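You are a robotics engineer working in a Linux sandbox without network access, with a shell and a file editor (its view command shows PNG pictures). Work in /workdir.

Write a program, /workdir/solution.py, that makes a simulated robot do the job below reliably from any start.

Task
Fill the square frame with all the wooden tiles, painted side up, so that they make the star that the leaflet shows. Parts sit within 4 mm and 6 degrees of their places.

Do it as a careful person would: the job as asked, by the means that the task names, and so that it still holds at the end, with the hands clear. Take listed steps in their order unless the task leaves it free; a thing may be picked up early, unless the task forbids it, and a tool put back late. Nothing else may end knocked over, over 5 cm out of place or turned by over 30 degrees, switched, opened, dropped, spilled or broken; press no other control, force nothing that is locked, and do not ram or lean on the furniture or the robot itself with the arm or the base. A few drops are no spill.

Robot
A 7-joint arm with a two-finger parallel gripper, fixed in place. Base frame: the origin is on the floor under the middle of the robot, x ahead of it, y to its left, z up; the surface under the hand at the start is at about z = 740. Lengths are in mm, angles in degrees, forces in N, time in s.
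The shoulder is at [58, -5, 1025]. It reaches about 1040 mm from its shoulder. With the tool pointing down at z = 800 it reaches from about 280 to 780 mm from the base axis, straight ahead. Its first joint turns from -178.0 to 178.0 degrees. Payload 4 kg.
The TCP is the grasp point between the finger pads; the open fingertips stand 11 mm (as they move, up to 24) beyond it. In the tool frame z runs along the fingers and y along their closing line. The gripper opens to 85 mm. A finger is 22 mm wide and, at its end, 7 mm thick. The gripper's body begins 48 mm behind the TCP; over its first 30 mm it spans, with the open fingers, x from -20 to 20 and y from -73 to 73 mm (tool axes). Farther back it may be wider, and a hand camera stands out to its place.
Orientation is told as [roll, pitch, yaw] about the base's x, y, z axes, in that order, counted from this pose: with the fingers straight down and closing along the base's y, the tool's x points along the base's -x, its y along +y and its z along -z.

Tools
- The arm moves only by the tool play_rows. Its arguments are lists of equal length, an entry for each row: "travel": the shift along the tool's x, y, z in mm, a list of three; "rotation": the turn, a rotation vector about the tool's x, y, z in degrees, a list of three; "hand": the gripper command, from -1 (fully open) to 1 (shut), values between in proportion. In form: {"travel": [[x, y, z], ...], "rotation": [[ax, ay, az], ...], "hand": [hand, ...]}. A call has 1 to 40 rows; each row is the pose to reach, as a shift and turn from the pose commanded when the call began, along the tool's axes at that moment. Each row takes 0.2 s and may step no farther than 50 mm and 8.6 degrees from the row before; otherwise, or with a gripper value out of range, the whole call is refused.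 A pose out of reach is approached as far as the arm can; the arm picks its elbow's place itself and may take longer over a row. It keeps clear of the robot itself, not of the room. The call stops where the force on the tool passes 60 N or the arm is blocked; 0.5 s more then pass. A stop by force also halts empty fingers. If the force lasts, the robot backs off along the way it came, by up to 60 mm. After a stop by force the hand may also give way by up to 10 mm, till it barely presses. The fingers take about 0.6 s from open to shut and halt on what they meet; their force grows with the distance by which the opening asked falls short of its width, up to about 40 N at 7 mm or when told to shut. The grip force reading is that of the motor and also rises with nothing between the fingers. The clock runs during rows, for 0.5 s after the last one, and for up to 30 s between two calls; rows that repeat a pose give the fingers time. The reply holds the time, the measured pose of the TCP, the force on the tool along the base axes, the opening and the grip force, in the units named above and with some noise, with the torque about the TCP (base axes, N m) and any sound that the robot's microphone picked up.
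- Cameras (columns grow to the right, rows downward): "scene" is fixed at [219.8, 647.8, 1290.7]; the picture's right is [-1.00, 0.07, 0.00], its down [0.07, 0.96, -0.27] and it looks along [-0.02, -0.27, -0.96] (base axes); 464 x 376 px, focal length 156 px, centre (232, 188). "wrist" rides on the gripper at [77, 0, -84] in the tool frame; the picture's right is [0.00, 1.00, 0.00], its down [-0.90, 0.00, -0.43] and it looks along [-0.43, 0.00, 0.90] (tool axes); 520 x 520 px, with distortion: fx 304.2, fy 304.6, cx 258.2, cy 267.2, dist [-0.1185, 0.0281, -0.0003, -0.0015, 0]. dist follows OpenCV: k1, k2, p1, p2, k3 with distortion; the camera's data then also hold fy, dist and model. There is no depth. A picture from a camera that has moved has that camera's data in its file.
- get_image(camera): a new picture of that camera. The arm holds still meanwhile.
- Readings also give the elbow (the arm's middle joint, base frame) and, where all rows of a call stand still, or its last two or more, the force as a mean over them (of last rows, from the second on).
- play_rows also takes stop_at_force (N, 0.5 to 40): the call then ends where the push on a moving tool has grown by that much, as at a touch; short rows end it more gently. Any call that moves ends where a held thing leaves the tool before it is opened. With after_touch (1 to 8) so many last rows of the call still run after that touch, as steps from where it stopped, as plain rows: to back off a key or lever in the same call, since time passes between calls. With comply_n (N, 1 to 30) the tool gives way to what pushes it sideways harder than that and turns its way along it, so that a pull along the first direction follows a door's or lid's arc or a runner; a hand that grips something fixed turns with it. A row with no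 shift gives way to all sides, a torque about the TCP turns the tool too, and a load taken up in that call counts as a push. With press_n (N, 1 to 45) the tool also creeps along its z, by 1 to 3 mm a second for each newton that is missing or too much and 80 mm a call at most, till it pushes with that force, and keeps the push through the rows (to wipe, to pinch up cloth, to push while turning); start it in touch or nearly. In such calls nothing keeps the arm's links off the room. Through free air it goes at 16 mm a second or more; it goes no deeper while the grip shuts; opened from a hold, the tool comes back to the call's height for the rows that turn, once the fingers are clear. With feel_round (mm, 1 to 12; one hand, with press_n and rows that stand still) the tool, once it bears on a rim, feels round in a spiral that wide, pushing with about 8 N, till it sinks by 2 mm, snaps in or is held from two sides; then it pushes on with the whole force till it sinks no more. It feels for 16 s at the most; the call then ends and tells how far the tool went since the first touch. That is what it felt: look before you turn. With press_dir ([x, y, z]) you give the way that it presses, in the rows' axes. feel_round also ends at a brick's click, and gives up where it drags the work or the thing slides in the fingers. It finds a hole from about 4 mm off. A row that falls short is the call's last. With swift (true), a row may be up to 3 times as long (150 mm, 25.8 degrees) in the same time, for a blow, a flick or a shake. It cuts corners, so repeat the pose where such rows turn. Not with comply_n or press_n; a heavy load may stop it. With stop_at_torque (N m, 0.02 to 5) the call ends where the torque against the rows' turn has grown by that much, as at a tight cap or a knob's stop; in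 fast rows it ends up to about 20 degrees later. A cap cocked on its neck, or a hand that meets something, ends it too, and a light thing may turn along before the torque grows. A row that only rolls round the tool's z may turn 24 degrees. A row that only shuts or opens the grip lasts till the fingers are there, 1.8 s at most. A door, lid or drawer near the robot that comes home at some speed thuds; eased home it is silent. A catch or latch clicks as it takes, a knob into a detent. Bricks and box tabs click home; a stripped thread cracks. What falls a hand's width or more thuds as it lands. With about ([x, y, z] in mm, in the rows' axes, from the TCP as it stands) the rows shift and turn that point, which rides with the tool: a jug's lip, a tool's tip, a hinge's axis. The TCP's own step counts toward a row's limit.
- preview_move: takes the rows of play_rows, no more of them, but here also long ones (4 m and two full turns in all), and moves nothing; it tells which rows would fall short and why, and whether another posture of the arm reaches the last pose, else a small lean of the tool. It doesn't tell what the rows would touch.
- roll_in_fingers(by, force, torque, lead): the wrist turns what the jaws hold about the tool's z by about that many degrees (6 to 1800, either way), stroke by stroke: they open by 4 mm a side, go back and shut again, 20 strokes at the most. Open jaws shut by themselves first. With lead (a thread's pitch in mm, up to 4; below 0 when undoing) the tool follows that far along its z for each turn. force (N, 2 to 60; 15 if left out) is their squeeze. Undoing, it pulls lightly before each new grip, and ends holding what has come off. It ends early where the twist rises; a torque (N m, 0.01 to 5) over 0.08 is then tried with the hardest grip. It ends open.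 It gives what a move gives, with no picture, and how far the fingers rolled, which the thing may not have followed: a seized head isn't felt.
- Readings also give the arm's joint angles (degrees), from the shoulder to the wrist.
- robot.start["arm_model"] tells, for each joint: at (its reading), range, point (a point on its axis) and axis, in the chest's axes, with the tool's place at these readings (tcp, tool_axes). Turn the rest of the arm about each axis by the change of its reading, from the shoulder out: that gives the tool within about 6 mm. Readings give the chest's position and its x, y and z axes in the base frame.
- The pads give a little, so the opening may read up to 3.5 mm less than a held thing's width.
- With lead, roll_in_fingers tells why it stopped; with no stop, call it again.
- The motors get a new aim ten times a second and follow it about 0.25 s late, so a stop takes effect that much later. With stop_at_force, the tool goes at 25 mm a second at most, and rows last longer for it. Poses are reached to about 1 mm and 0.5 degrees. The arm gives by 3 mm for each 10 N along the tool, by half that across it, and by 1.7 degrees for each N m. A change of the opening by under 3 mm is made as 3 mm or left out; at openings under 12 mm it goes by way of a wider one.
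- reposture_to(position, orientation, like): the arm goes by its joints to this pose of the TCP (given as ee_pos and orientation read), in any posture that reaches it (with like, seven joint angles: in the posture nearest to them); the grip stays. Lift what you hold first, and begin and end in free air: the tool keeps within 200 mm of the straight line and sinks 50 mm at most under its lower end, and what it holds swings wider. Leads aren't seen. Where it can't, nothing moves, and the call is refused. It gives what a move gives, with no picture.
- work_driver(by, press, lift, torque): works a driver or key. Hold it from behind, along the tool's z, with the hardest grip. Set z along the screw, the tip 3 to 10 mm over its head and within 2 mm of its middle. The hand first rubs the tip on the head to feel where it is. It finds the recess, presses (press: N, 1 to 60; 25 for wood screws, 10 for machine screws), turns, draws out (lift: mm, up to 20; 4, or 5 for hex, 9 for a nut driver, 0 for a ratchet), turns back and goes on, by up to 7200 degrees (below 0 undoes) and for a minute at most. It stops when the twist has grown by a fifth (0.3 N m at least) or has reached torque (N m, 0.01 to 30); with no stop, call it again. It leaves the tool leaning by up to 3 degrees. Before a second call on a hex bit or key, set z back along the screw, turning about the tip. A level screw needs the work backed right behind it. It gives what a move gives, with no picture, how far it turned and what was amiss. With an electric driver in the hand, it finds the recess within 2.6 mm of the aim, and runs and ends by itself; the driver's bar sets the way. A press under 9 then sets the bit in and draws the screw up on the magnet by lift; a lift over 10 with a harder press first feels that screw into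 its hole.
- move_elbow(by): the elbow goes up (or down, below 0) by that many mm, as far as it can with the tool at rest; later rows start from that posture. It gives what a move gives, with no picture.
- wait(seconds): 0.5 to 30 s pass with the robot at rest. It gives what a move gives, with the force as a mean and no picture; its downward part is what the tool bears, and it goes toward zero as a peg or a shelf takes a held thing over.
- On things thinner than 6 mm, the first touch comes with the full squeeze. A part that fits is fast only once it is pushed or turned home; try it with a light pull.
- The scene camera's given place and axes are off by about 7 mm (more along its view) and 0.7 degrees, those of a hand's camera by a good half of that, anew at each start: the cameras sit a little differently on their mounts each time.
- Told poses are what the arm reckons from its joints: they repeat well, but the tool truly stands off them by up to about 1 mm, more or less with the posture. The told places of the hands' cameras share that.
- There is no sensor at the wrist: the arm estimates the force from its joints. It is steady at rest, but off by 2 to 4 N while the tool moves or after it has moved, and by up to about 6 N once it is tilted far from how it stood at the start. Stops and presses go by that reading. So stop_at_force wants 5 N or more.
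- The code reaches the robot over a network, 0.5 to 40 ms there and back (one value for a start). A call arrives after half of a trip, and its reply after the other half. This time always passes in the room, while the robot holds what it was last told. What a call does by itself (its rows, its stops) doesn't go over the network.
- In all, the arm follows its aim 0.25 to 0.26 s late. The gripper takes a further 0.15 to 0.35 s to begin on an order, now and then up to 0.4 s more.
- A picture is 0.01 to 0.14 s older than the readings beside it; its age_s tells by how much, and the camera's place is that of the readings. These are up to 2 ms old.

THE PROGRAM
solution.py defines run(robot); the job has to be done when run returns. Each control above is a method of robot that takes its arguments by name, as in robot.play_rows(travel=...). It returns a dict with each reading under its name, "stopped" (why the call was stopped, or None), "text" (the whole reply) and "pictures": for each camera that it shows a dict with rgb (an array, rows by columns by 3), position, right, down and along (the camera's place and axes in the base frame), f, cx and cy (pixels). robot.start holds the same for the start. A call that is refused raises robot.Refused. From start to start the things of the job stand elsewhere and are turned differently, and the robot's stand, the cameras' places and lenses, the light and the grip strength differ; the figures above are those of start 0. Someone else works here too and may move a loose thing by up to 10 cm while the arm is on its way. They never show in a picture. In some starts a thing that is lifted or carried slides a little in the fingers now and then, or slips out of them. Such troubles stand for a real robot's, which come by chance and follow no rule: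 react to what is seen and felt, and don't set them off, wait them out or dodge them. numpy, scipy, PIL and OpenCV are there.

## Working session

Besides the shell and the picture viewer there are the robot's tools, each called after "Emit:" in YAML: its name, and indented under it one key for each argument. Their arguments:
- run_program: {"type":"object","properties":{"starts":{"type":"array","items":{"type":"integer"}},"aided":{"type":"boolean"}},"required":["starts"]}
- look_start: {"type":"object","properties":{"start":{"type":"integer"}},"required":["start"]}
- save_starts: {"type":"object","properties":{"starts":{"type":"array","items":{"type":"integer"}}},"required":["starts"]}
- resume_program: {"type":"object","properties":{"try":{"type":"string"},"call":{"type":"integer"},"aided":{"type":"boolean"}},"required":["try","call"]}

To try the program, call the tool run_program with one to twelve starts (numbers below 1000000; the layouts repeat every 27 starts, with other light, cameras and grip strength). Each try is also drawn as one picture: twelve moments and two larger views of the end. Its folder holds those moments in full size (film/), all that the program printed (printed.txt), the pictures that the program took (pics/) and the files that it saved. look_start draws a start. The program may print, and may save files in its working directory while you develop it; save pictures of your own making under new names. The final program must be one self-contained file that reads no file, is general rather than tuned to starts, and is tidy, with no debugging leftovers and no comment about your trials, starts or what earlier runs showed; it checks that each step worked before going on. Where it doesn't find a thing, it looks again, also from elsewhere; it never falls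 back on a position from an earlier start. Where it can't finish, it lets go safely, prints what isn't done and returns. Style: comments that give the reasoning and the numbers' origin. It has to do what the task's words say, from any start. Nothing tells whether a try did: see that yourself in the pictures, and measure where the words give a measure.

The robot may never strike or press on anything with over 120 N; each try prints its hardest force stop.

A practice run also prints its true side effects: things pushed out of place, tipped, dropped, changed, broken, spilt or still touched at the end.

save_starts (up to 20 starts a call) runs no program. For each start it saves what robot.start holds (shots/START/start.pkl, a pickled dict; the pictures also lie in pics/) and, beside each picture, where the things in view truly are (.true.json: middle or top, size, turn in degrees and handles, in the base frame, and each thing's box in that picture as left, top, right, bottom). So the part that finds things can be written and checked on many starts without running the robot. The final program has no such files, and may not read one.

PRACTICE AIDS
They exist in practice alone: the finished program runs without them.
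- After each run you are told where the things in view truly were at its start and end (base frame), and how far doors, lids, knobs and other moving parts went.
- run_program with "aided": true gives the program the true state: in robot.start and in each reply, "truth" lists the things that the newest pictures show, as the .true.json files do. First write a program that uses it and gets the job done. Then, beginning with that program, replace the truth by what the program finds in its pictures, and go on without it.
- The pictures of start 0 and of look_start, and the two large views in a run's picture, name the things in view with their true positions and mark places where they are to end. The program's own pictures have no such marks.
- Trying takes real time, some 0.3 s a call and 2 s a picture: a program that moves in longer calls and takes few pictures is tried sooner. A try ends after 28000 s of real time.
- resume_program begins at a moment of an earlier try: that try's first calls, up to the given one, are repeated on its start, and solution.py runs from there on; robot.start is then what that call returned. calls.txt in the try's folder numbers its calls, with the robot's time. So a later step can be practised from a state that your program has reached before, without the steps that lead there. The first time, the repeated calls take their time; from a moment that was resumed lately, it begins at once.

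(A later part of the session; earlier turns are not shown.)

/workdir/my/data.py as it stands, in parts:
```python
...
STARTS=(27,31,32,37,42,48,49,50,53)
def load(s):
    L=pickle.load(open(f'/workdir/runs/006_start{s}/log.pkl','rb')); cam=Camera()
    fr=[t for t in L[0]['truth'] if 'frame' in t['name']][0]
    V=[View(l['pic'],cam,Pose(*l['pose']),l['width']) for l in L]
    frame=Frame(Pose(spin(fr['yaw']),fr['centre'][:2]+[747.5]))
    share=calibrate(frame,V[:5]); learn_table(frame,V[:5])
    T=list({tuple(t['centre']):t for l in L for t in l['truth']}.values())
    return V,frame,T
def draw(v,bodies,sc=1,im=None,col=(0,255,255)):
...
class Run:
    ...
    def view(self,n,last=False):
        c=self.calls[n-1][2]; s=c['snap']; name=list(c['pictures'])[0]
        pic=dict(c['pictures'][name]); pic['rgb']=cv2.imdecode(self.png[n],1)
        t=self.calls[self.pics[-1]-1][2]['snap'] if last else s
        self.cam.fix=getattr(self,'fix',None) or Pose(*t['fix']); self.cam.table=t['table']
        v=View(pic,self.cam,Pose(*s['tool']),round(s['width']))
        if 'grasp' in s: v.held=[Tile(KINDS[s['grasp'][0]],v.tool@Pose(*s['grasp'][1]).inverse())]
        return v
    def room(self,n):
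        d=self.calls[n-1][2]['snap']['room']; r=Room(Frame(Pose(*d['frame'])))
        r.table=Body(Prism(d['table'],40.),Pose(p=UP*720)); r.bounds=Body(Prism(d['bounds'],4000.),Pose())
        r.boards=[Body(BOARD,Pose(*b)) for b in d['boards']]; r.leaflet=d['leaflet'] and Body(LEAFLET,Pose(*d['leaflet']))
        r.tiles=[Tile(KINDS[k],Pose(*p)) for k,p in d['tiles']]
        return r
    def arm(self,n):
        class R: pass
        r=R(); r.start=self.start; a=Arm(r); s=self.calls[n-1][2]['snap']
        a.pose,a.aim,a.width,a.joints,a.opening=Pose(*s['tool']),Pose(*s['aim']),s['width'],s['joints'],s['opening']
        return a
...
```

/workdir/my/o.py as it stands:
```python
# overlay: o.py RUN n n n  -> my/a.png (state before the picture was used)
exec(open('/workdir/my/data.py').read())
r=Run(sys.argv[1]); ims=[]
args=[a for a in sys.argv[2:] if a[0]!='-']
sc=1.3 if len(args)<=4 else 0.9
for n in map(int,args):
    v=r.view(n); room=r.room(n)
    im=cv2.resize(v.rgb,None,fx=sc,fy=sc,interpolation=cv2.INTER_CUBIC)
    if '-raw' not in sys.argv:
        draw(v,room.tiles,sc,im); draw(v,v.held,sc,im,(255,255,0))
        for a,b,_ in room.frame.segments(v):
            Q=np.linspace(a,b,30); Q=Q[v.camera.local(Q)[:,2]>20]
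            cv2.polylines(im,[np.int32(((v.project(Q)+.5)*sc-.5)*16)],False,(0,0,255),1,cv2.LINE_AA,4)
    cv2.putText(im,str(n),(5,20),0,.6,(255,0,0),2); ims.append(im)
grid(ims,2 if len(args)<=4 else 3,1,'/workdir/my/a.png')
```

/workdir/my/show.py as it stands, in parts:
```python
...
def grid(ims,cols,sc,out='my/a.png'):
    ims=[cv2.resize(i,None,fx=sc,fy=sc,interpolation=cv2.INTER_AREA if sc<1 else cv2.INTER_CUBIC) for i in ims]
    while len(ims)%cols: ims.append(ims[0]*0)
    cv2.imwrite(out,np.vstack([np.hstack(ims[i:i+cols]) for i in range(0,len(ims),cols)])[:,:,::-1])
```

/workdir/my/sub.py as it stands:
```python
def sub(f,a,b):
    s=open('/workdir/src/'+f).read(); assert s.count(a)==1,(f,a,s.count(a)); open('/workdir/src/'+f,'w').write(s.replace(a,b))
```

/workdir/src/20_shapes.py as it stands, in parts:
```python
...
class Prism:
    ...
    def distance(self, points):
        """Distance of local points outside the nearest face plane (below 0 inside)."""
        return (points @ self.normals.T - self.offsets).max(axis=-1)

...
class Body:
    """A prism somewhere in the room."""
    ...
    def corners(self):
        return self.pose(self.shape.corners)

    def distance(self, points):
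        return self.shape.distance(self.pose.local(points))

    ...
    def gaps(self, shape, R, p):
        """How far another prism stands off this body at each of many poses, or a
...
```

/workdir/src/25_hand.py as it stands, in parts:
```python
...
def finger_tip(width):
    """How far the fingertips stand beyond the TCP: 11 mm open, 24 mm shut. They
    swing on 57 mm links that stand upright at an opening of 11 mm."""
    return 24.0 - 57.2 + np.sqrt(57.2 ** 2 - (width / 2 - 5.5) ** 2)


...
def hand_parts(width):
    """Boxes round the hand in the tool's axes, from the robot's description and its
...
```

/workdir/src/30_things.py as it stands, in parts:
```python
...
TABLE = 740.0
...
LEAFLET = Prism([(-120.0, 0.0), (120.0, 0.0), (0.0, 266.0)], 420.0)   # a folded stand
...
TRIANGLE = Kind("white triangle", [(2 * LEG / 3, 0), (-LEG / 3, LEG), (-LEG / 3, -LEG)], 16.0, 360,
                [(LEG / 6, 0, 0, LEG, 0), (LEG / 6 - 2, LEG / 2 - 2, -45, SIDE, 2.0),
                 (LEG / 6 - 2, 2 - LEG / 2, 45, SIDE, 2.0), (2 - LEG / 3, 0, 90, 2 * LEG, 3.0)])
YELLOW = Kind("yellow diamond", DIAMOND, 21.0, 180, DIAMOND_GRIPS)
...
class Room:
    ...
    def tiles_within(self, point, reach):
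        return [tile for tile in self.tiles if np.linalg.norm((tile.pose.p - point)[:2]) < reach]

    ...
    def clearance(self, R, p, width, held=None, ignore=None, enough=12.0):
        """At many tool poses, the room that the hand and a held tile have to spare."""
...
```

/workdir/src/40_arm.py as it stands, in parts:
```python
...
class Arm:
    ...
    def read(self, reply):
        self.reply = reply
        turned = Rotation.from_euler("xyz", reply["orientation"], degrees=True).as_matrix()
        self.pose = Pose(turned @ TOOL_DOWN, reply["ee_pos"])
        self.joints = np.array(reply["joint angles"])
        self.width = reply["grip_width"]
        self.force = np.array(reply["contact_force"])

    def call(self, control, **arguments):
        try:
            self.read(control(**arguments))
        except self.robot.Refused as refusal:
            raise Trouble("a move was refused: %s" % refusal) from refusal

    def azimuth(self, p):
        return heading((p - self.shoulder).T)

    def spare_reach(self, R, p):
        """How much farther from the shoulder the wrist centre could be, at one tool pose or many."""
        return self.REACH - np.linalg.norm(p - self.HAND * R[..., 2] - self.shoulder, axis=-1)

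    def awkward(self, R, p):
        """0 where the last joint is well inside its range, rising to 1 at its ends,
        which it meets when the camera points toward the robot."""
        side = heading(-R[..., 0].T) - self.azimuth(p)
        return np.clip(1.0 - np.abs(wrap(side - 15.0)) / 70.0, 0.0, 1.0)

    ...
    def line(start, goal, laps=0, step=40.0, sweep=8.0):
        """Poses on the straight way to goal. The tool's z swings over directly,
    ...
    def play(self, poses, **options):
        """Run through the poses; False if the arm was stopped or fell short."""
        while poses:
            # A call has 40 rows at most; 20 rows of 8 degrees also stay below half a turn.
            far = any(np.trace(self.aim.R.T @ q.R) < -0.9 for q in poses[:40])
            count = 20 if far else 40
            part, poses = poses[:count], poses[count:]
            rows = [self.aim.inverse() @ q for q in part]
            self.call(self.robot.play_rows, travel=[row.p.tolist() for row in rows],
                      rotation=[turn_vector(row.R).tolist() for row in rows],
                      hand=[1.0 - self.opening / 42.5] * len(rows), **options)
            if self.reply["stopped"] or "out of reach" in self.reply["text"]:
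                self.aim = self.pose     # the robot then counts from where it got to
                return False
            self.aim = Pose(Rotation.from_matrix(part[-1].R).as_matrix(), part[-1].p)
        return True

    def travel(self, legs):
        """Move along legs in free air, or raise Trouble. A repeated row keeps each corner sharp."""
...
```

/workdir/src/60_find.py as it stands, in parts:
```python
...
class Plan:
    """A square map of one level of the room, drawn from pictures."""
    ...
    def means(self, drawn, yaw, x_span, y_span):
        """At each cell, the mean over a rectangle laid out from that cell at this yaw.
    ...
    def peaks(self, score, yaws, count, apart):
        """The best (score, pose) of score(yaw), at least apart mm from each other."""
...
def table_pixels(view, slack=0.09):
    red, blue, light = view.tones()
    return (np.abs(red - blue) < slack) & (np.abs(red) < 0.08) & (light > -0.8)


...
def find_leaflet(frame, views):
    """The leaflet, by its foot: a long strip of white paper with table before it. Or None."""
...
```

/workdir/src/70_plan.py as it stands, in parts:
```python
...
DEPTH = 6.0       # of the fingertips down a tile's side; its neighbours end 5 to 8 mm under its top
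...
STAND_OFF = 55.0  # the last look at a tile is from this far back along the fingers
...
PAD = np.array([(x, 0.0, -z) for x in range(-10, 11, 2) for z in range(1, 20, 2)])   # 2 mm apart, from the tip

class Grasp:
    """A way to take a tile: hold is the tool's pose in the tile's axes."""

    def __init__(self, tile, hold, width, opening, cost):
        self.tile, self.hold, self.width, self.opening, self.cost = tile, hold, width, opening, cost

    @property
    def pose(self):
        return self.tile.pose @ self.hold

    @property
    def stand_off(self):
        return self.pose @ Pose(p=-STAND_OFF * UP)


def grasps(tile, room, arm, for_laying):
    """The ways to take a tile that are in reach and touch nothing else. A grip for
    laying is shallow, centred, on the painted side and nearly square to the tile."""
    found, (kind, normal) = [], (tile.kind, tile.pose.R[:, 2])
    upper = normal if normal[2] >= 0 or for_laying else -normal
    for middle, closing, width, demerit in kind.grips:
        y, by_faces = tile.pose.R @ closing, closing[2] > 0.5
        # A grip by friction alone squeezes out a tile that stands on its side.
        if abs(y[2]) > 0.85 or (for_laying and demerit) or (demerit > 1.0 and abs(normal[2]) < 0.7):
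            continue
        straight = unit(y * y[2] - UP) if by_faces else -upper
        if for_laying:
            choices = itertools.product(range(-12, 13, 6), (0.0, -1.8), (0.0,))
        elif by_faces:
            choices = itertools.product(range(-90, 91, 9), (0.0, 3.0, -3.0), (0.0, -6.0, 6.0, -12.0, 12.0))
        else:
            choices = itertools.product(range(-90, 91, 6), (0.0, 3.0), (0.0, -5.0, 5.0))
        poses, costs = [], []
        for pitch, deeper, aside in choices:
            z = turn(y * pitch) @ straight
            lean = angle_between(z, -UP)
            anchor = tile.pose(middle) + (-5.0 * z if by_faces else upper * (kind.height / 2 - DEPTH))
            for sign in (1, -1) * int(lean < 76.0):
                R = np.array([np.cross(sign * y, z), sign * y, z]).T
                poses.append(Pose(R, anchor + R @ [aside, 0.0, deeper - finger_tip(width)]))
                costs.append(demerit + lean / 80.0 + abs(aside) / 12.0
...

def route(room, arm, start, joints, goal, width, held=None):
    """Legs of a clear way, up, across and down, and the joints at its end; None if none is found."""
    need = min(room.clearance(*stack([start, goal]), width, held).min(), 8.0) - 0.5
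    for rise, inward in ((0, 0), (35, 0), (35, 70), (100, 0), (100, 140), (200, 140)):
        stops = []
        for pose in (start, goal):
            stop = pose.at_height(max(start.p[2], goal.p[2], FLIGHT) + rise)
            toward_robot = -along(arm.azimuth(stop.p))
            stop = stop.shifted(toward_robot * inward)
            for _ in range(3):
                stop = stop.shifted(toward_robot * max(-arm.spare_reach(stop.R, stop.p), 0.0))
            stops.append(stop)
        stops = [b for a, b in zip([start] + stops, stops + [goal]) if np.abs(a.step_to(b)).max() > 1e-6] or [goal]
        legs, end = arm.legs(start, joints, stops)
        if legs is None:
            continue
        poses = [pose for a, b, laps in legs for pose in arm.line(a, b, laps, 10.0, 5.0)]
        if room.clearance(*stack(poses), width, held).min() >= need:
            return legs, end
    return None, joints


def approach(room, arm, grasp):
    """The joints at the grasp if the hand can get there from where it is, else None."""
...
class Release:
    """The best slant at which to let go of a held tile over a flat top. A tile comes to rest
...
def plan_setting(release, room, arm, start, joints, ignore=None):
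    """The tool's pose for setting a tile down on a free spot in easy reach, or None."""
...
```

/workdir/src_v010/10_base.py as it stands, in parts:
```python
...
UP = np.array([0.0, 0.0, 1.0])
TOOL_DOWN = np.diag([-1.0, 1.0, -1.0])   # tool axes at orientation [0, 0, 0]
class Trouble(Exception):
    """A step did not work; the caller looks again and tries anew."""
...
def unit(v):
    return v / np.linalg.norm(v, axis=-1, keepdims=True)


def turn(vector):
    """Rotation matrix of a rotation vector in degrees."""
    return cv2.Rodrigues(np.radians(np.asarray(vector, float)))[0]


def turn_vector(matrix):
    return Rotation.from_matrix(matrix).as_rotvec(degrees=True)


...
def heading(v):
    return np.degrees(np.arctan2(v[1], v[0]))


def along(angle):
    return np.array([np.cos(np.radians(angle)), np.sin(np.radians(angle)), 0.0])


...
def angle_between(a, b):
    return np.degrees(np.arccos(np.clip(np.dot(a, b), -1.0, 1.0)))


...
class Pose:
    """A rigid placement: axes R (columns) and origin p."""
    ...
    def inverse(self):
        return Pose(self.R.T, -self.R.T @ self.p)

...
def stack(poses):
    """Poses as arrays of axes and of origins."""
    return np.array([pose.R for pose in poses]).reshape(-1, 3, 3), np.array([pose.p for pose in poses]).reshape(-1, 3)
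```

View /workdir/my/a.png

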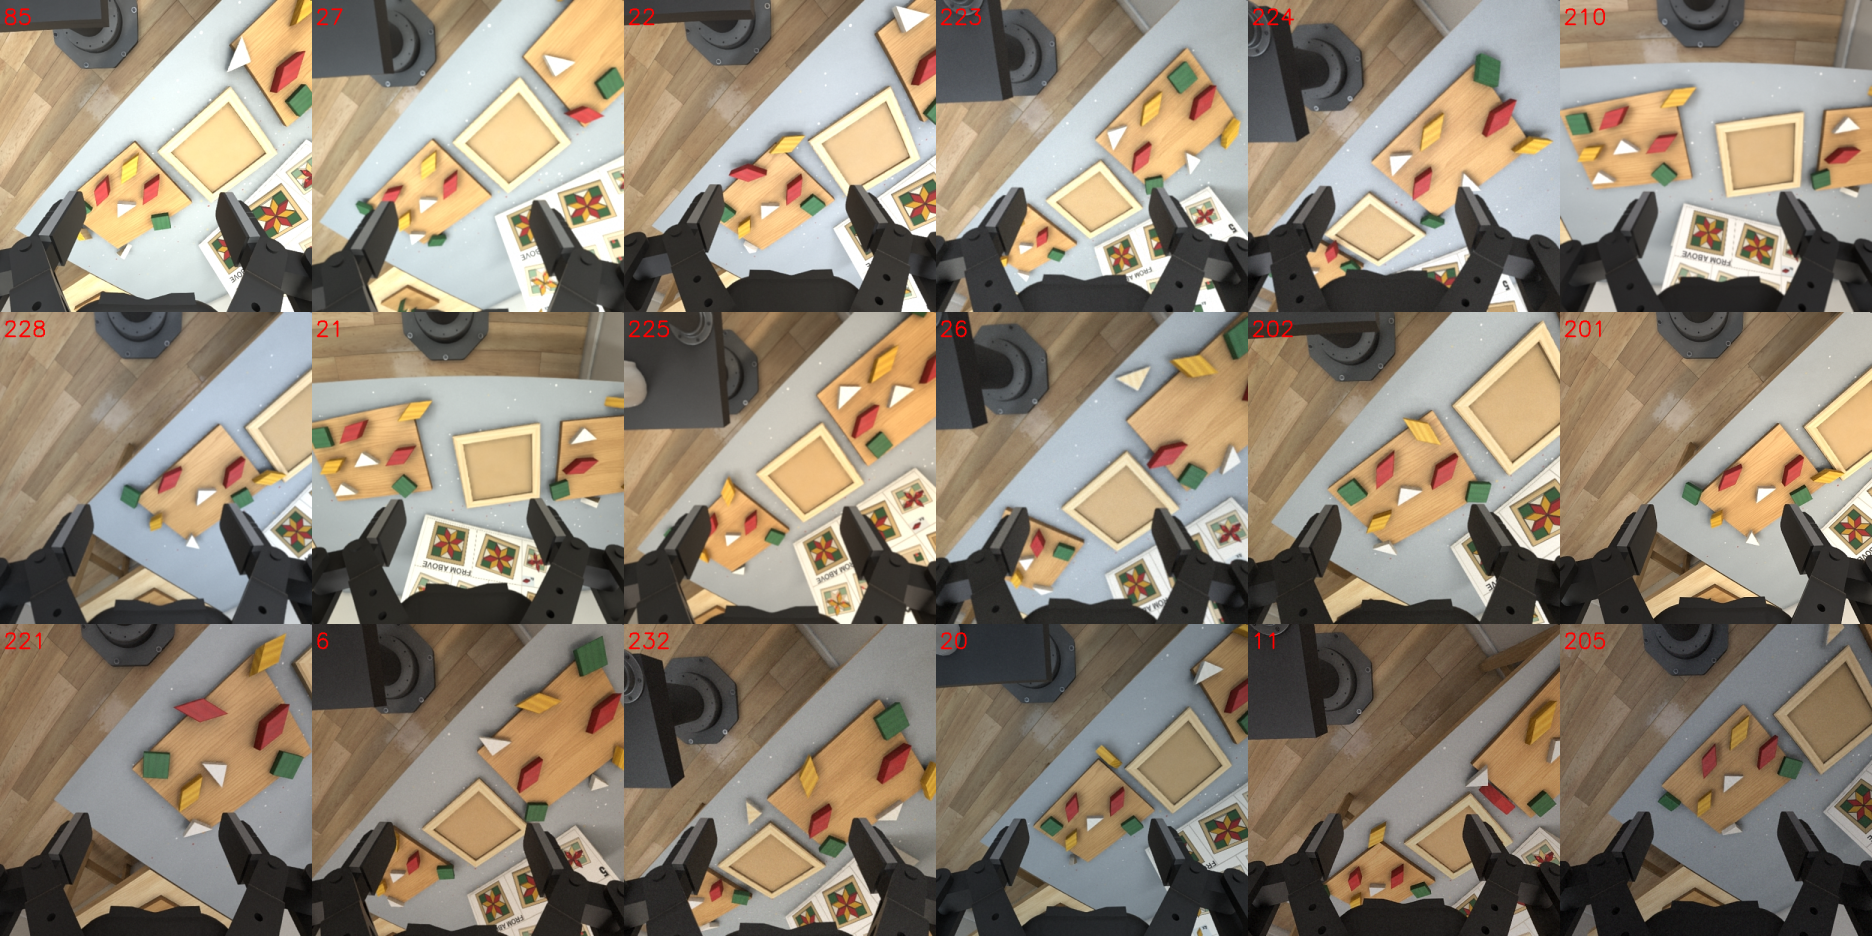

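```bash
cd /workdir; grep -v "frame share\|follow\|width" runs/018_start221/log.txt | sed -n '/\[147 /,/\[200 /p' | cut -c1-170 | head -30; cat > /tmp/e2.py <<'E'
exec(open('/workdir/my/data.py').read())
r=Run('018_start221')
for n,kind,at in ((147,TRIANGLE,(145,806)),(278,YELLOW,(79,844))):
    m=[k for k in r.pics if k<=n][-1]; room=r.room(m); arm=r.arm(m)
    tile=min(room.tiles,key=lambda t:np.linalg.norm(t.pose.p[:2]-at))
    print(tile.kind.name,tile.pose.p,tile.tilt,tile.pose.yaw,arm.aim.p,arm.joints)
    print('bounds',room.bounds.shape.outline.round().tolist())
    opts=grasps(tile,room,arm,False); print(len(opts))
    costs=[g.cost+Release(kind,g.hold,g.width).cost for g in opts]
    for i in np.argsort(costs)[:12]:
        g=opts[i]; way_in=arm.line(g.stand_off,g.pose,0,8.0)
        j=approach(room,arm,g)
        print('%.1f'%costs[i],g.pose.R[:,2],g.pose.R[:,0],round(g.width),'spare',arm.spare_reach(g.pose.R,g.pose.p).round(),'in',room.clearance(*stack(way_in),g.opening).min().round(1),'route',route(room,arm,arm.aim,arm.joints,g.stand_off,arm.opening)[0] is not None,j, j is not None and plan_setting(Release(kind,g.hold,g.width),room,arm,g.stand_off,j,tile) is not None)
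E
python3 /tmp/e2.py
```

```text
[147 312] TROUBLE: no white triangle can be taken
[153 324] TROUBLE: no white triangle can be taken
[159 334] TROUBLE: no white triangle can be taken
[165 344] TROUBLE: no white triangle can be taken
[171 355] TROUBLE: no white triangle can be taken
[177 365] TROUBLE: no white triangle can be taken
[183 375] fetch: cost 5.6, of it release 0.2, fall 0 46.0 [-0.68  0.54 -0.5 ] [-0.87  0.    0.5 ]
[185 382] take white triangle [143.6 810.4 748. ] tilt 0 cost 5.3 [-0.68  0.54 -0.5 ] 52.0
[191 390] held 0.94 0.94 [-0.02 -0.33 -0.02 -0.    0.    0.63] [ 0.19 -0.25 -0.22 -0.02  1.06  0.43]
[191 390] set down [170. 434. 766.] fall 0 cost 0.2 [-0.87 -0.01  0.5 ]
[194 398]   touched True [-0.1  0.  12.4]
[203 416] tile? white triangle [143. 463. 762.] 3 share 0.97 area 1126 [142.4 455.5 748. ] 0
[206 423] take white triangle [142.4 455.5 748. ] tilt 0 cost 0.3 [ 0. -0. -1.] 49.526911934581186
[214 438] held 0.93 0.93 [ 0.24  0.77  0.   -0.   -0.   -0.01] [ 0.09  0.75  0.22  0.   -0.24  0.1 ]
[216 444] lay white triangle least 1.6 lift 0.4 err [-0.52 -0.15 -0.13 -0.14 -0.    0.16] [-0.42  0.45  0.07 -0.07  0.07  0.16] True high 0.5 [-0.8 -0.3  0.3]
[223 456] take yellow diamond [ 14.3 634.  766.5] tilt 0 cost 0.0 [ 0. -0. -1.] 49.526911934581186
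[230 468] held 0.87 0.87 [ 0.33 -0.32 -0.01 -0.   -0.   -0.11] [ 0.34 -0.25 -0.12 -0.   -0.36 -0.26]
[232 474] lay yellow diamond least 1.5 lift 2.0 err [-0.08 -0.1   0.03  0.1   0.1   0.06] [ 0.32 -0.2  -0.07  0.1   0.1   0.06] True high 1.9 [-1.5 -0.7  1.2]
[238 482] take yellow diamond [557.4 195.9 766.5] tilt 0 cost 0.0 [-0. -0. -1.] 49.526911934581186
[245 495] held 0.77 0.76 [ 0.46  0.08  0.03  0.    0.   -0.5 ] [-0.26 -0.4   1.88 -0.05 -0.8  -0.18]
[247 502] lay yellow diamond least 1.6 lift 2.0 err [-0.7  -0.23 -0.58  0.    0.   -0.03] [-0.4  -0.53  0.32  0.    0.   -0.03] True high 2.3 [-1.9 -1.   0.9]
[259 524] take yellow diamond [321.1 301.9 763.6] tilt 21 cost 0.3 [ 0.24 -0.26 -0.94] 49.526911934581186
[266 536] held 0.90 0.93 [ 0.51 -0.44 -0.01  0.   -0.    0.02] [ 0.53 -0.3  -0.27  0.01 -0.67 -0.27]
[268 543] lay yellow diamond least 0.3 lift 1.6 err [-0.08 -0.45  0.16  0.2  -0.1  -0.02] [-0.18 -0.25  0.16  0.1  -0.1  -0.02] True high 1.8 [-0.7  1.2 -0.1]
[272 548] TROUBLE: no yellow diamond can be taken
[278 560] TROUBLE: no yellow diamond can be taken
[284 570] TROUBLE: no yellow diamond can be taken
[290 580] TROUBLE: no yellow diamond can be taken
[296 590] TROUBLE: no yellow diamond can be taken
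[302 601] TROUBLE: no yellow diamond can be taken
white triangle [143.37 810.37 748.  ] 0.0 -83.1369046997523 [279.07 548.74 846.28] [ 68.9  48.1   1.7  70.4  -1.5  61.4 -21.4]
bounds [[252.0, 1295.0], [236.0, 1295.0], [-268.0, 775.0], [-320.0, -0.0], [-269.0, -190.0], [-130.0, -329.0], [60.0, -380.0], [250.0, -329.0], [604.0, -81.0], [868.0, 191.0], [1028.0, 399.0], [1028.0, 423.0]]
0
yellow diamond [ 77.77 842.97 766.5 ] 3.91248236030638e-06 9.302645673352588 [111.13 799.23 855.34] [ 88.7  64.   10.1  38.4 -12.3  56.4 -92.2]
bounds [[252.0, 1295.0], [236.0, 1295.0], [-268.0, 775.0], [-320.0, -0.0], [-269.0, -190.0], [-130.0, -329.0], [60.0, -380.0], [250.0, -329.0], [604.0, -81.0], [868.0, 191.0], [1028.0, 399.0], [1028.0, 423.0]]
0
```

```bash
cd /workdir; cat > /tmp/e3.py <<'E'
exec(open('/workdir/my/data.py').read())
r=Run('018_start221')
for n,kind,at in ((147,TRIANGLE,(145,806)),(278,YELLOW,(79,844))):
    m=[k for k in r.pics if k<=n][-1]; room=r.room(m); arm=r.arm(m)
    tile=min(room.tiles,key=lambda t:np.linalg.norm(t.pose.p[:2]-at))
    print(arm.shoulder,[(t.kind.name,t.pose.p) for t in room.tiles_within(tile.pose.p,150)])
    for middle,closing,width,dem in kind.grips[:-1]:
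        y=tile.pose.R@closing; out=[]
        for pitch in range(-72,73,6):
            z=turn(y*pitch)@-UP; anchor=tile.pose(middle)+UP*(kind.height/2-DEPTH)
            for sign in (1,-1):
                R=np.array([np.cross(sign*y,z),sign*y,z]).T; P=Pose(R,anchor+R@[0,0,-finger_tip(width)])
                s=arm.spare_reach(P.R,P.p)
                if s>-25: out.append((pitch,sign,int(s),round(float(room.clearance(*stack([P]),width+6,ignore=tile)[0]),1)))
        print(round(heading(y)),round(width),out)
E
python3 /tmp/e3.py; python3 my/o.py 018_start221 $(python3 -c "
exec(open('my/data.py').read())
r=Run('018_start221'); print(*[k for k in r.pics if 147<k<154][:2],*[k for k in r.pics if 272<k<279][:2])")
```

```text
[  59.9   -0.1 1024.7] [('red diamond', array([ 14.3 , 751.41, 769.5 ])), ('yellow diamond', array([ 77.69, 843.03, 766.5 ])), ('white triangle', array([143.37, 810.37, 748.  ]))]
-83 33 []
-128 46 [(-72, 1, -7, -57.9), (-72, -1, -7, -11.4), (-66, 1, -2, -43.9), (-66, -1, -2, -4.8), (-60, 1, 0, -29.5), (-60, -1, 0, -0.8), (-54, 1, 0, -14.6), (-54, -1, 0, 0.9), (-48, 1, -2, 0.4), (-48, -1, -2, 0.9), (-42, 1, -7, 0.9), (-42, -1, -7, 0.9), (-36, 1, -15, 0.9), (-36, -1, -15, 0.9), (-30, 1, -24, 1.0), (-30, -1, -24, 1.0)]
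-38 46 [(18, 1, -8, -6.9), (18, -1, -8, -6.9), (24, 1, 17, -7.7), (24, -1, 17, -7.7), (30, 1, 41, -8.5), (30, -1, 41, -8.5), (36, 1, 63, -9.4), (36, -1, 63, -9.4), (42, 1, 82, -10.3), (42, -1, 82, -10.3), (48, 1, 98, -11.2), (48, -1, 98, -11.2), (54, 1, 110, -3.7), (54, -1, 110, -14.6), (60, 1, 118, -5.9), (60, -1, 118, -29.5), (66, 1, 121, -8.1), (66, -1, 121, -43.9), (72, 1, 120, -11.4), (72, -1, 120, -57.9)]
7 65 [(18, 1, -8, -7.8), (18, -1, -8, -7.8), (24, 1, 23, -8.9), (24, -1, 23, -8.9), (30, 1, 53, -10.0), (30, -1, 53, -10.0), (36, 1, 80, -11.1), (36, -1, 80, -11.1), (42, 1, 105, -12.1), (42, -1, 105, -12.1), (48, 1, 126, -13.0), (48, -1, 126, -13.0), (54, 1, 143, -13.9), (54, -1, 143, -17.0), (60, 1, 156, -14.7), (60, -1, 156, -31.5), (66, 1, 163, -15.4), (66, -1, 163, -45.6), (72, 1, 165, -15.9), (72, -1, 165, -59.1)]
[  59.9   -0.1 1024.7] [('red diamond', array([ 14.3 , 751.41, 769.5 ])), ('yellow diamond', array([ 77.77, 842.97, 766.5 ]))]
77 33 []
-58 33 [(48, 1, -20, 7.3), (48, -1, -20, 4.3), (54, 1, -16, 5.8), (54, -1, -16, -8.6), (60, 1, -14, -2.4), (60, -1, -14, -7.6), (66, 1, -15, -11.0), (66, -1, -15, -22.2), (72, 1, -19, -8.1), (72, -1, -19, -36.4)]
```

View /workdir/my/a.png

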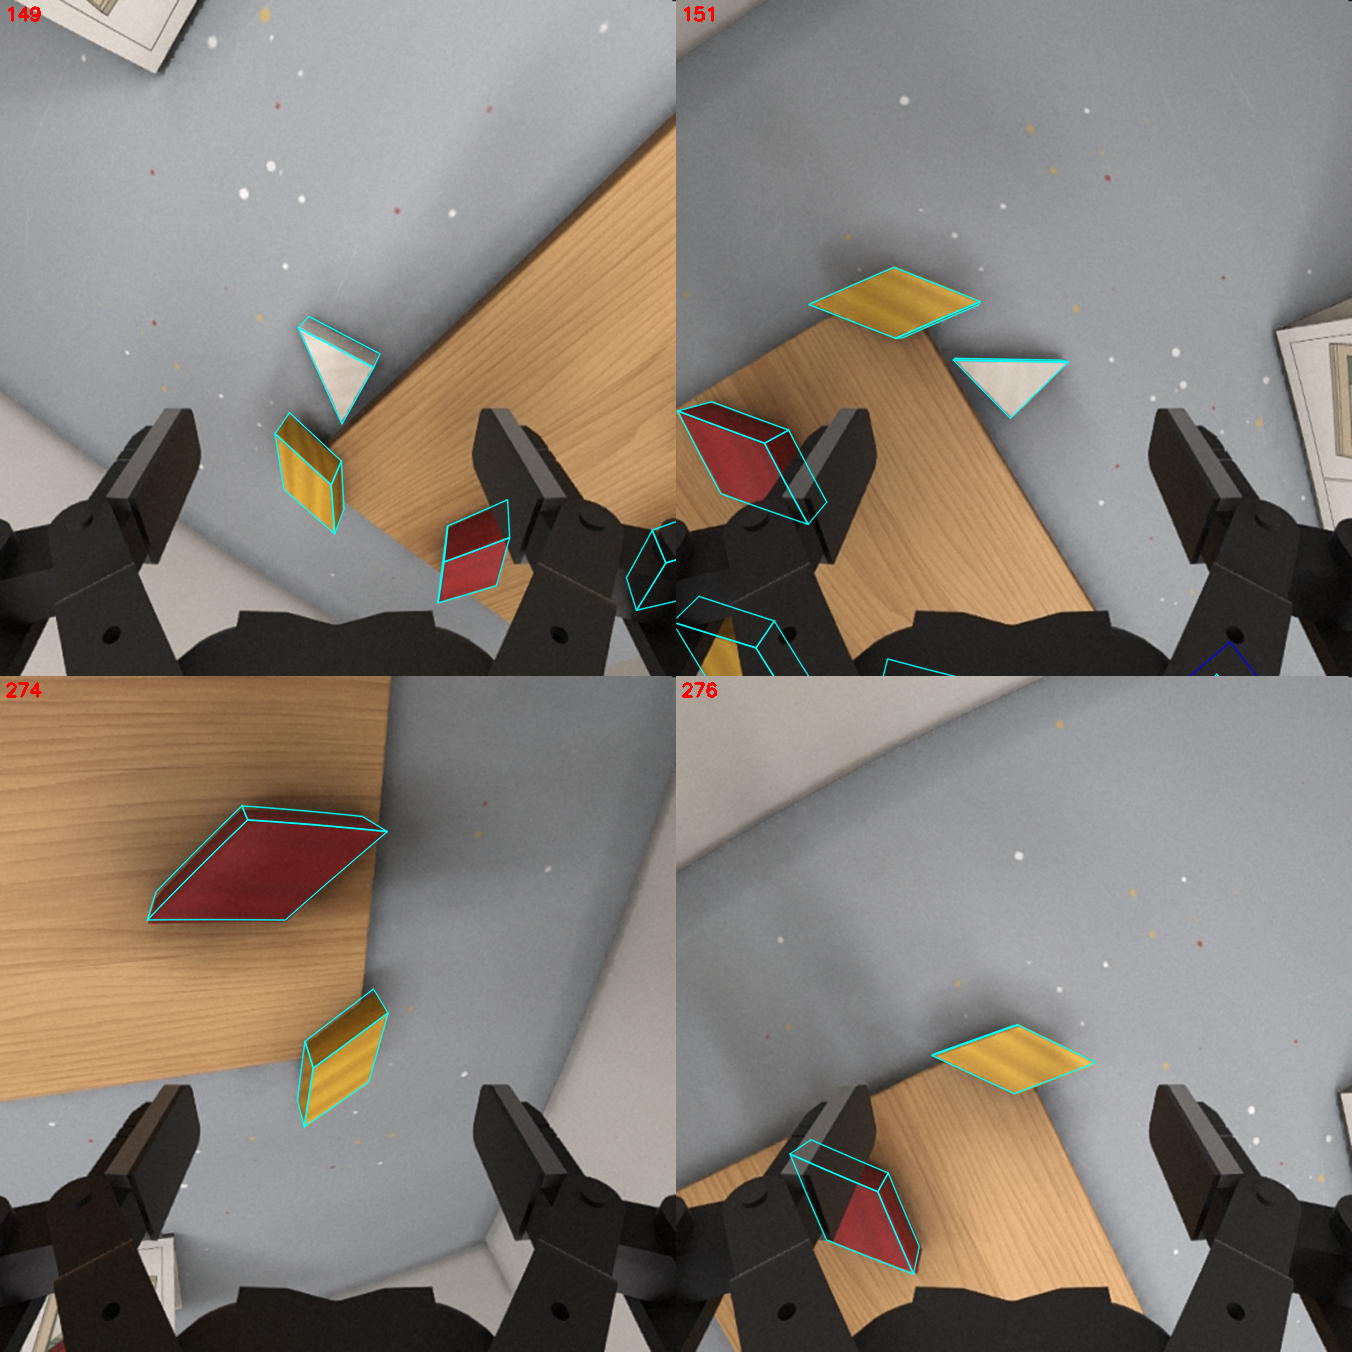

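```bash
cd /workdir; python3 - <<'E'
exec(open('my/data.py').read())
r=Run('018_start221')
for n in (192,193,194,195,196):
    k,kw,c=r.calls[n-1]; print(n,k,len(kw['travel']),kw['travel'][-1],c['ee_pos'],c['orientation'],c['contact_force'],c['wrist_torque'],c['joint angles'],c['elbow'],c['stopped'])
room=r.room(191); c=r.calls[193][2]
P=Pose(Rotation.from_euler('xyz',c['orientation'],degrees=True).as_matrix()@TOOL_DOWN,c['ee_pos']); print(P.R)
for k,part in enumerate(hand_parts(46)):
    B=Body(part.shape,P@part.pose); print(k,B.corners[:,2].min().round(1),[round(float(b.gaps(part.shape,*stack([B.pose]))[0])) for b in room.bodies])
E
```

```text
192 play_rows 15 [-119.6717970254632, -288.6292356201792, -188.71712394250392] [170.0, 434.3, 796.1] [1.0, 59.9, -58.0] [0.4, -1.6, 0.8] [-0.03, 0.05, -0.21] [-1.5, 81.2, -60.8, 128.0, -7.9, -5.7, 107.1] [475.1, -20.0, 1094.0] None
193 play_rows 6 [-17.41531014333657, -0.1261380348505554, 10.08808179752262] [170.2, 434.7, 776.3] [0.9, 60.0, -58.1] [0.7, -2.2, -0.4] [-0.02, 0.33, -0.23] [-1.4, 84.2, -59.1, 127.0, -6.0, -6.4, 108.1] [478.2, -19.0, 1073.0] stopped in row 6: the held thing left the tool; the commanded pose is now the measured one
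194 play_rows 7 [-10.153039198818988, -0.2675780745265115, 5.653975024185854] [170.0, 434.5, 778.1] [1.0, 60.0, -58.0] [1.0, -1.2, 1.1] [-0.11, 0.17, -0.24] [-1.4, 83.9, -59.2, 127.1, -5.8, -6.3, 107.7] [478.0, -18.9, 1075.1] stopped in row 4: the force on the tool changed by as much as was asked; the commanded pose now lies on the row's line, as far along as the tool got
195 play_rows 1 [0.0, 0.0, 0.0] [169.9, 434.5, 777.9] [1.0, 60.2, -58.0] [0.5, -1.8, 2.5] [-0.1, 0.16, -0.34] [-1.5, 84.2, -59.3, 127.1, -5.7, -6.3, 107.8] [477.9, -19.9, 1073.1] None
196 play_rows 8 [0.0, 5.684341886080802e-14, -45.00000000000006] [190.1, 401.1, 800.1] [1.0, 60.0, -58.0] [0.2, -2.0, -0.5] [-0.08, 0.12, -0.3] [-8.1, 79.6, -59.7, 128.7, -5.2, 0.0, 107.1] [468.1, -66.9, 1106.1] None
[[-0.26  0.86 -0.44]
 [ 0.42  0.52  0.74]
 [ 0.87  0.01 -0.5 ]]
0 758.1 [92, 183, 23, 203, 22, 22, 116, 268, 289, 106, 170, 357, 349, 189, 118, 156, 43, 69, 178, 183, 152, 86, 299]
1 757.7 [86, 196, 74, 254, 73, 73, 130, 295, 289, 141, 170, 359, 349, 189, 118, 207, 94, 123, 232, 237, 198, 139, 352]
2 763.9 [100, 177, 20, 200, 25, 19, 110, 263, 297, 114, 165, 365, 344, 197, 111, 153, 40, 63, 172, 177, 144, 80, 294]
3 773.7 [128, 153, 26, 192, 55, 18, 86, 242, 320, 137, 145, 388, 323, 220, 90, 145, 32, 46, 155, 160, 119, 87, 276]
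4 774.2 [137, 143, 27, 182, 65, 19, 75, 234, 326, 143, 137, 394, 315, 226, 83, 135, 27, 34, 142, 148, 104, 90, 262]
5 763.4 [93, 191, 80, 259, 79, 79, 126, 293, 297, 149, 168, 367, 344, 197, 111, 212, 99, 126, 235, 240, 198, 142, 355]
6 773.0 [121, 171, 86, 266, 85, 85, 114, 274, 320, 165, 166, 388, 323, 220, 95, 219, 106, 124, 233, 238, 186, 141, 352]
7 773.6 [131, 160, 76, 256, 75, 75, 100, 260, 326, 159, 152, 394, 315, 226, 83, 209, 96, 109, 219, 224, 170, 127, 338]
8 784.1 [152, 112, 38, 182, 86, 30, 64, 204, 345, 162, 107, 413, 285, 244, 72, 136, 48, 33, 136, 149, 89, 106, 256]
9 777.5 [159, 100, 34, 214, 93, 33, 56, 191, 345, 165, 100, 413, 266, 244, 60, 168, 55, 57, 167, 180, 114, 126, 284]
10 777.0 [196, 68, 47, 227, 130, 46, 50, 150, 370, 202, 102, 438, 216, 277, 38, 180, 92, 67, 179, 193, 116, 160, 283]
11 878.3 [190, 192, 131, 246, 123, 123, 158, 235, 352, 193, 160, 414, 302, 268, 160, 200, 116, 127, 198, 212, 193, 162, 339]
12 873.1 [229, 159, 127, 229, 163, 119, 125, 187, 394, 235, 130, 456, 249, 310, 130, 183, 125, 111, 181, 195, 150, 186, 305]
13 807.9 [244, 75, 61, 235, 178, 54, 54, 108, 411, 250, 96, 479, 141, 325, 49, 189, 140, 75, 187, 202, 110, 200, 278]
```

```bash
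cd /workdir; python3 - <<'E'
import pickle,glob
for d in sorted(glob.glob('runs/01[0-8]*')):
    try: st,calls=pickle.load(open(d+'/calls.pkl','rb'))
    except Exception as e: continue
    for i,(k,kw,c) in enumerate(calls):
        if c.get('stopped') and 'left the tool' in c['stopped']:
            print(d[5:],i+1,[x[2].get('grip_width') for x in calls[i-1:i+3]],c['ee_pos'],c['stopped'][:18],len(kw['travel']),kw.get('stop_at_force'))
E
```

```text
010_start16 349 [32.9, 0.0, 0.0, 0.0] [369.3, 387.2, 813.3] stopped in row 10: 29 9.0
011_start58 1320 [63.2, 0.0, 63.6, 63.6] [618.4, 214.7, 810.5] stopped in row 1:  1 None
011_start69 69 [46.2, 8.1, 85.1, 85.1] [507.2, 216.2, 835.3] stopped in row 5:  14 None
011_start69 962 [None, 0.0, 85.1, 85.1] [518.2, 146.5, 838.8] stopped in row 9:  12 None
011_start75 55 [46.5, 35.6, 0.0, 85.1] [515.7, 122.9, 804.0] stopped in row 10: 10 None
011_start75 242 [32.9, 0.0, 0.0, 85.1] [552.5, 146.7, 834.6] stopped in row 9:  11 None
011_start75 1419 [32.9, 0.0, 85.1, 85.1] [582.0, 152.1, 836.4] stopped in row 8:  9 None
015_start102 84 [46.5, 0.0, 85.0, 85.0] [472.3, -214.1, 835.2] stopped in row 3:  15 None
015_start102 396 [32.9, 21.7, 0.0, 85.0] [499.4, 26.8, 840.5] stopped in row 6:  14 None
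015_start105 59 [46.4, 35.1, 0.0, 85.3] [312.4, 585.4, 827.2] stopped in row 2:  2 None
015_start105 106 [46.4, 4.1, 84.7, 84.7] [115.6, 576.3, 835.8] stopped in row 6:  16 None
015_start91 69 [46.4, 0.0, 0.0, 85.2] [550.2, 389.6, 834.4] stopped in row 10: 17 None
018_start221 193 [45.9, 34.7, 0.0, 7.5] [170.2, 434.7, 776.3] stopped in row 6:  6 8.0
018_start85 263 [46.4, 0.0, 0.0, 84.7] [397.8, 429.3, 834.6] stopped in row 11: 15 None
```

```bash
cd /workdir; python3 - <<'E'
exec(open('my/sub.py').read())
sub('40_arm.py','''            if self.reply["stopped"] or "out of reach" in self.reply["text"]:
                self.aim = self.pose     # the robot then counts from where it got to
                return False
''','''            if self.reply["stopped"] or "out of reach" in self.reply["text"]:
                self.aim = self.pose     # the robot then counts from where it got to
                if "left the tool" in (self.reply["stopped"] or ""):
                    self.call(self.robot.wait, seconds=0.5)   # for the fingers to shut, which shows them empty
                    raise Trouble("the tile has slipped out")
                return False
''')
s=open('src/70_plan.py').read()
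a=s.index('class Grasp:'); b=s.index('def route(')
s=s[:a]+'''class Grasp:
    """A way to take a tile: hold is the tool's pose in the tile's axes once it is gripped.
    The hand may come in turned from that by cant; the pads then turn the tile as they shut."""

    def __init__(self, tile, hold, cant, width, opening, cost):
        self.tile, self.hold, self.cant, self.width, self.opening, self.cost = tile, hold, cant, width, opening, cost

    @property
    def pose(self):
        return self.tile.pose @ self.hold @ self.cant

    @property
    def stand_off(self):
        return self.pose @ Pose(p=-STAND_OFF * UP)


def grasps(tile, room, arm, for_laying):
    """The ways to take a tile that are in reach and touch nothing else. A grip for
    laying is shallow, centred, on the painted side and nearly square to the tile."""
    found, (kind, normal) = [], (tile.kind, tile.pose.R[:, 2])
    upper = normal if normal[2] >= 0 or for_laying else -normal
    # Only a leaning hand reaches a far tile, and it may have to lean along the closing line, too.
    far = not for_laying and arm.spare_reach(TOOL_DOWN, tile.pose.p) < 0
    for middle, closing, width, demerit in kind.grips:
        y, by_faces = tile.pose.R @ closing, closing[2] > 0.5
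        # A grip by friction alone squeezes out a tile that stands on its side.
        if abs(y[2]) > 0.85 or (for_laying and demerit) or (demerit > 1.0 and abs(normal[2]) < 0.7):
            continue
        straight = unit(y * y[2] - UP) if by_faces else -upper
        outward = np.sign(y @ along(arm.azimuth(tile.pose.p)))
        tip, cants = UP * finger_tip(width), (0.0, 8.0, 15.0) if far and demerit <= 1.0 else (0.0,)
        if for_laying:
            choices = itertools.product(range(-12, 13, 6), (0.0, -1.8), (0.0,), cants)
        elif by_faces:
            choices = itertools.product(range(-90, 91, 9), (0.0, 3.0, -3.0), (0.0, -6.0, 6.0, -12.0, 12.0), cants)
        else:
            choices = itertools.product(range(-90, 91, 6), (0.0, 3.0), (0.0, -5.0, 5.0), cants)
        poses, turns, costs = [], [], []
        for pitch, deeper, aside, cant in choices:
            z = turn(y * pitch) @ straight
            lean = angle_between(z, -UP)
            anchor = tile.pose(middle) + (-5.0 * z if by_faces else upper * (kind.height / 2 - DEPTH))
            for sign in (1, -1) * int(lean < 76.0):
                R = np.array([np.cross(sign * y, z), sign * y, z]).T
                turns.append(Pose(turn([-sign * outward * cant, 0.0, 0.0]), tip) @ Pose(p=-tip))
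                poses.append(Pose(R, anchor + R @ ([aside, 0.0, deeper] - tip)))
                costs.append(demerit + lean / 80.0 + abs(aside) / 12.0 + cant / 8.0
                             + (abs(pitch) / 12.0 - deeper if for_laying else -deeper / 15.0))
        R, p = stack([pose @ canted for pose, canted in zip(poses, turns)])
        # After a mishap the choice is shaken up, so as not to repeat it.
        costs = costs + arm.awkward(R, p) + np.random.default_rng(tile.mishaps).uniform(0, min(tile.mishaps, 3), len(p))
        # A grip by the faces needs a fair part of the pads (in square mm) on the tile.
        pads = (PAD + tip) @ R.transpose(0, 2, 1) + p[:, None]
        area = 4.0 * (tile.distance(pads) < 0).sum(axis=1) if by_faces else np.full(len(p), np.inf)
        costs += np.maximum(130.0 - area, 0.0) / 50.0
        left = np.flatnonzero((arm.spare_reach(R, p) > 0) & (area > 60.0))
        left = left[room.clearance(R[left], p[left], width, ignore=tile) > 0.3]
        # Open wide where there is room, to allow for errors; else only just enough.
        for extra, demerit in ((17.0, 0.0), (11.0, 0.4), (6.0, 1.2)):
            opening = min(width + extra, 85.0)
            spare = room.clearance(R[left], p[left], opening)
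            for i, gap in zip(left[spare > 1.0], spare[spare > 1.0]):
                found.append(Grasp(tile, tile.pose.inverse() @ poses[i], turns[i], width, opening,
                                   costs[i] + demerit + max(4.0 - gap, 0.0) / 4.0))
            left = left[spare <= 1.0]
    return found


'''+s[b:]
open('src/70_plan.py','w').write(s)
E
cat > /tmp/e2.py <<'E'
exec(open('/workdir/my/data.py').read())
r=Run('018_start221')
for n,kind,at in ((147,TRIANGLE,(145,806)),(278,YELLOW,(79,844))):
    m=[k for k in r.pics if k<=n][-1]; room=r.room(m); arm=r.arm(m)
    tile=min(room.tiles,key=lambda t:np.linalg.norm(t.pose.p[:2]-at))
    print(tile.kind.name,tile.pose.p,tile.tilt,tile.pose.yaw,arm.aim.p,arm.joints)
    t0=time.time(); opts=grasps(tile,room,arm,False); print(len(opts),time.time()-t0)
    costs=[g.cost+Release(kind,g.hold,g.width).cost for g in opts]
    for i in np.argsort(costs)[:8]:
        g=opts[i]; way_in=arm.line(g.stand_off,g.pose,0,8.0)
        j=approach(room,arm,g)
        print('%.1f'%costs[i],turn_vector(g.cant.R),g.pose.R[:,2],g.pose.R[:,0],round(g.width),g.opening,'spare',arm.spare_reach(g.pose.R,g.pose.p).round(),'in',room.clearance(*stack(way_in),g.opening).min().round(1),j, j is not None and plan_setting(Release(kind,g.hold,g.width),room,arm,g.stand_off,j,tile) is not None)
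E
python3 /tmp/e2.py
```

```text
white triangle [143.37 810.37 748.  ] 0.0 -83.1369046997523 [279.07 548.74 846.28] [ 68.9  48.1   1.7  70.4  -1.5  61.4 -21.4]
2 0.3267641067504883
4.4 [-15.   0.   0.] [ 0.17  0.28 -0.94] [-0.97 -0.12 -0.21] 33 38.526911934581186 spare 4.0 in 1.1 [ 82.64  69.47 -21.94  33.65  33.13  63.87  89.74] True
4.4 [15.  0.  0.] [ 0.17  0.28 -0.94] [0.97 0.12 0.21] 33 38.526911934581186 spare 4.0 in 1.1 [ 92.17  68.    16.47  34.63  -6.88  61.29 -77.25] True
yellow diamond [ 77.77 842.97 766.5 ] 3.91248236030638e-06 9.302645673352588 [111.13 799.23 855.34] [ 88.7  64.   10.1  38.4 -12.3  56.4 -92.2]
76 0.14461040496826172
1.3 [8. 0. 0.] [ 0.42  0.43 -0.8 ] [0.69 0.43 0.59] 33 49.526911934581186 spare 5.0 in 4.4 [108.21  70.05  22.86  38.31  11.75  53.28 -74.93] True
1.3 [-8.  0.  0.] [ 0.42  0.43 -0.8 ] [-0.69 -0.43 -0.59] 33 49.526911934581186 spare 5.0 in 4.4 [99.82 69.82 -7.32 37.5  44.38 58.14 93.99] True
1.5 [8. 0. 0.] [ 0.49  0.47 -0.74] [0.63 0.39 0.67] 33 49.526911934581186 spare 14.0 in 3.8 [113.01  70.57  28.04  43.7   15.2   48.46 -81.15] True
1.5 [-8.  0.  0.] [ 0.49  0.47 -0.74] [-0.63 -0.39 -0.67] 33 49.526911934581186 spare 14.0 in 3.8 [103.15  69.45  -3.6   42.86  50.42  55.12  85.63] True
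1.5 [8. 0. 0.] [ 0.42  0.43 -0.8 ] [0.69 0.43 0.59] 33 49.526911934581186 spare 6.0 in 6.7 [108.39  69.77  22.88  38.51  11.79  53.42 -74.97] True
1.5 [-8.  0.  0.] [ 0.42  0.43 -0.8 ] [-0.69 -0.43 -0.59] 33 49.526911934581186 spare 6.0 in 6.7 [99.92 69.54 -7.42 37.69 44.46 58.32 93.89] True
1.7 [-8.  0.  0.] [ 0.49  0.47 -0.74] [-0.63 -0.39 -0.67] 33 49.526911934581186 spare 15.0 in 6.0 [103.28  69.17  -3.68  43.07  50.47  55.3   85.54] True
1.7 [8. 0. 0.] [ 0.49  0.47 -0.74] [0.63 0.39 0.67] 33 49.526911934581186 spare 15.0 in 6.0 [113.22  70.3   28.06  43.92  15.24  48.58 -81.2 ] True
```

```bash
cd /workdir; python3 - <<'E'
exec(open('my/sub.py').read())
sub('70_plan.py','''itertools.product(range(-90, 91, 6), (0.0, 3.0), (0.0, -5.0, 5.0), cants)''','''itertools.product(range(-90, 91, 6), (0.0, 3.0, -2.0), (0.0, -5.0, 5.0), cants)''')
sub('70_plan.py','''(abs(pitch) / 12.0 - deeper if for_laying else -deeper / 15.0))''','''(abs(pitch) / 12.0 - deeper if for_laying else max(-deeper / 4.0, -deeper / 15.0)))''')
E
cat > /tmp/f1.py <<'E'
exec(open('/workdir/my/data.py').read())
def survey_views(r):
    ns=[n for n in r.pics if 'room' not in r.calls[n-1][2].get('snap',{})]
    first=[n for n in r.pics if n>ns[-1]][0]
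    ns=ns[-14:]
    V=[r.view(n) for n in ns]; r.view(first); room=r.room(first)
    return V,room
if __name__=='__main__':
  for d in sorted(glob.glob('/workdir/runs/01[0158]*')):
    name=d.split('/')[-1]
    try: r=Run(name); V,room=survey_views(r)
    except Exception as e: continue
    print(name,end=' '); find_leaflet(room.frame,V)
  for s in STARTS:
    V,frame,T=load(s); print(s,end=' '); find_leaflet(frame,V[5:])
E
python3 /tmp/f1.py
```

```text
010_start1 leaflet? 1.6 [513. 702. 740.] 29.9
010_start16 leaflet? 1.6 [478. 585. 740.] 57.4
010_start2 leaflet? 1.63 [588. 560. 740.] 58.6
011_start58 leaflet? 1.61 [569. 570. 740.] 57.2
011_start64 leaflet? 1.55 [668. 476. 740.] 46.9
011_start69 leaflet? 1.54 [533. 535. 740.] 51.8
011_start75 leaflet? 1.52 [777. 193. 740.] -20.0
011_start76 leaflet? 1.62 [536. 580. 740.] 45.3
011_start77 leaflet? 1.62 [528. 639. 740.] 46.3
015_start102 leaflet? 1.45 [778. 184. 740.] -18.5
015_start103 leaflet? 1.62 [536. 580. 740.] 45.3
015_start105 leaflet? 1.63 [561. 521. 740.] 44.0
015_start91 leaflet? 1.51 [669. 475. 740.] 46.8
015_start96 leaflet? 1.64 [532. 535. 740.] 51.9
018_start221 leaflet? 1.56 [414. 683. 740.] 26.2
018_start85 leaflet? 0.96 [ 343. 1025.  740.] 88.7
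27 leaflet? 1.5 [447. 655. 740.] 28.1
31 leaflet? 1.64 [568. 571. 740.] 57.2
32 leaflet? 1.47 [410. 689. 740.] 26.2
37 leaflet? 1.54 [669. 476. 740.] 46.8
42 leaflet? 1.6 [532. 536. 740.] 51.9
48 leaflet? 1.54 [778. 194. 740.] -19.9
49 leaflet? 1.45 [537. 580. 740.] 45.2
50 leaflet? 1.61 [528. 641. 740.] 46.4
53 leaflet? 1.62 [472. 660. 740.] 42.2
```

```bash
cd /workdir; cat > /tmp/f2.py <<'E'
exec(open('/tmp/f1.py').read().split("if __name__")[0])
def fl(frame, views):
    plan = Plan(frame.pose.p, 560.0, 5.0, TABLE)
    tones = [view.tones() for view in views]
    papers = [(np.abs(red) < 0.1) & (np.abs(red - blue - 0.17) < 0.13) & (light > 0.1) | (view.rgb.min(axis=2) > 248)
              for view, (red, blue, light) in zip(views, tones)]
    paper = plan.draw(views, papers)
    table = plan.draw(views, [table_pixels(view) & ~white for view, white in zip(views, papers)])
    ink = plan.draw(views, [(red < -0.12) | (red > 0.55) for red, _, _ in tones])
    half = (-LEAFLET.height / 2, LEAFLET.height / 2)
    def score(yaw):
        return (plan.means(paper, yaw, (1, 20), half) + plan.means(table, yaw, (-12, -2), half)
                - plan.means(table, yaw, (1, 80), half) + 10*np.minimum(plan.means(ink, yaw, (20, 120), half),0.05))
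    for merit,foot in plan.peaks(score, heading(frame.pose.p) + np.arange(-70.0, 71.0, 1.5), 2, 250.0):
        i=np.unravel_index(np.linalg.norm(plan.points-foot.p,axis=2).argmin(),paper[0].shape)
        print("%.2f"%merit, foot.p.round(), round(foot.yaw, 1),'ink %.3f'%plan.means(ink, foot.yaw, (20, 120), half)[i],end=' | ')
    print()
    return np.dstack([paper[0],table[0],ink[0]])
ims=[]
for name in ('018_start85','018_start221','015_start102','011_start76'):
    r=Run(name); V,room=survey_views(r)
    print(name,end=' '); ims.append(np.uint8(255*fl(room.frame,V))[::-1])
for s in (27,49):
    V,frame,T=load(s); print(s,end=' '); ims.append(np.uint8(255*fl(frame,V[5:]))[::-1])
grid(ims,3,2,'/workdir/my/a.png')
E
python3 /tmp/f2.py
```

```text
018_start85 2.06 [568. 570. 740.] 57.2 ink 0.141 | 1.47 [588. 880. 740.] 0.2 ink 0.062 | 
018_start221 2.06 [414. 683. 740.] 26.2 ink 0.157 | 1.44 [349. 958. 740.] 5.2 ink 0.066 | 
015_start102 1.95 [778. 184. 740.] -18.5 ink 0.164 | 1.52 [933. 429. 740.] -42.5 ink 0.050 | 
011_start76 2.12 [536. 580. 740.] 45.3 ink 0.153 | 1.50 [846. 555. 740.] 117.3 ink 0.159 | 
27 2.00 [447. 655. 740.] 28.1 ink 0.132 | 1.63 [732. 590. 740.] 124.1 ink 0.109 | 
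49 1.95 [537. 580. 740.] 45.2 ink 0.156 | 1.30 [847. 495. 740.] 99.2 ink 0.132 | 
```

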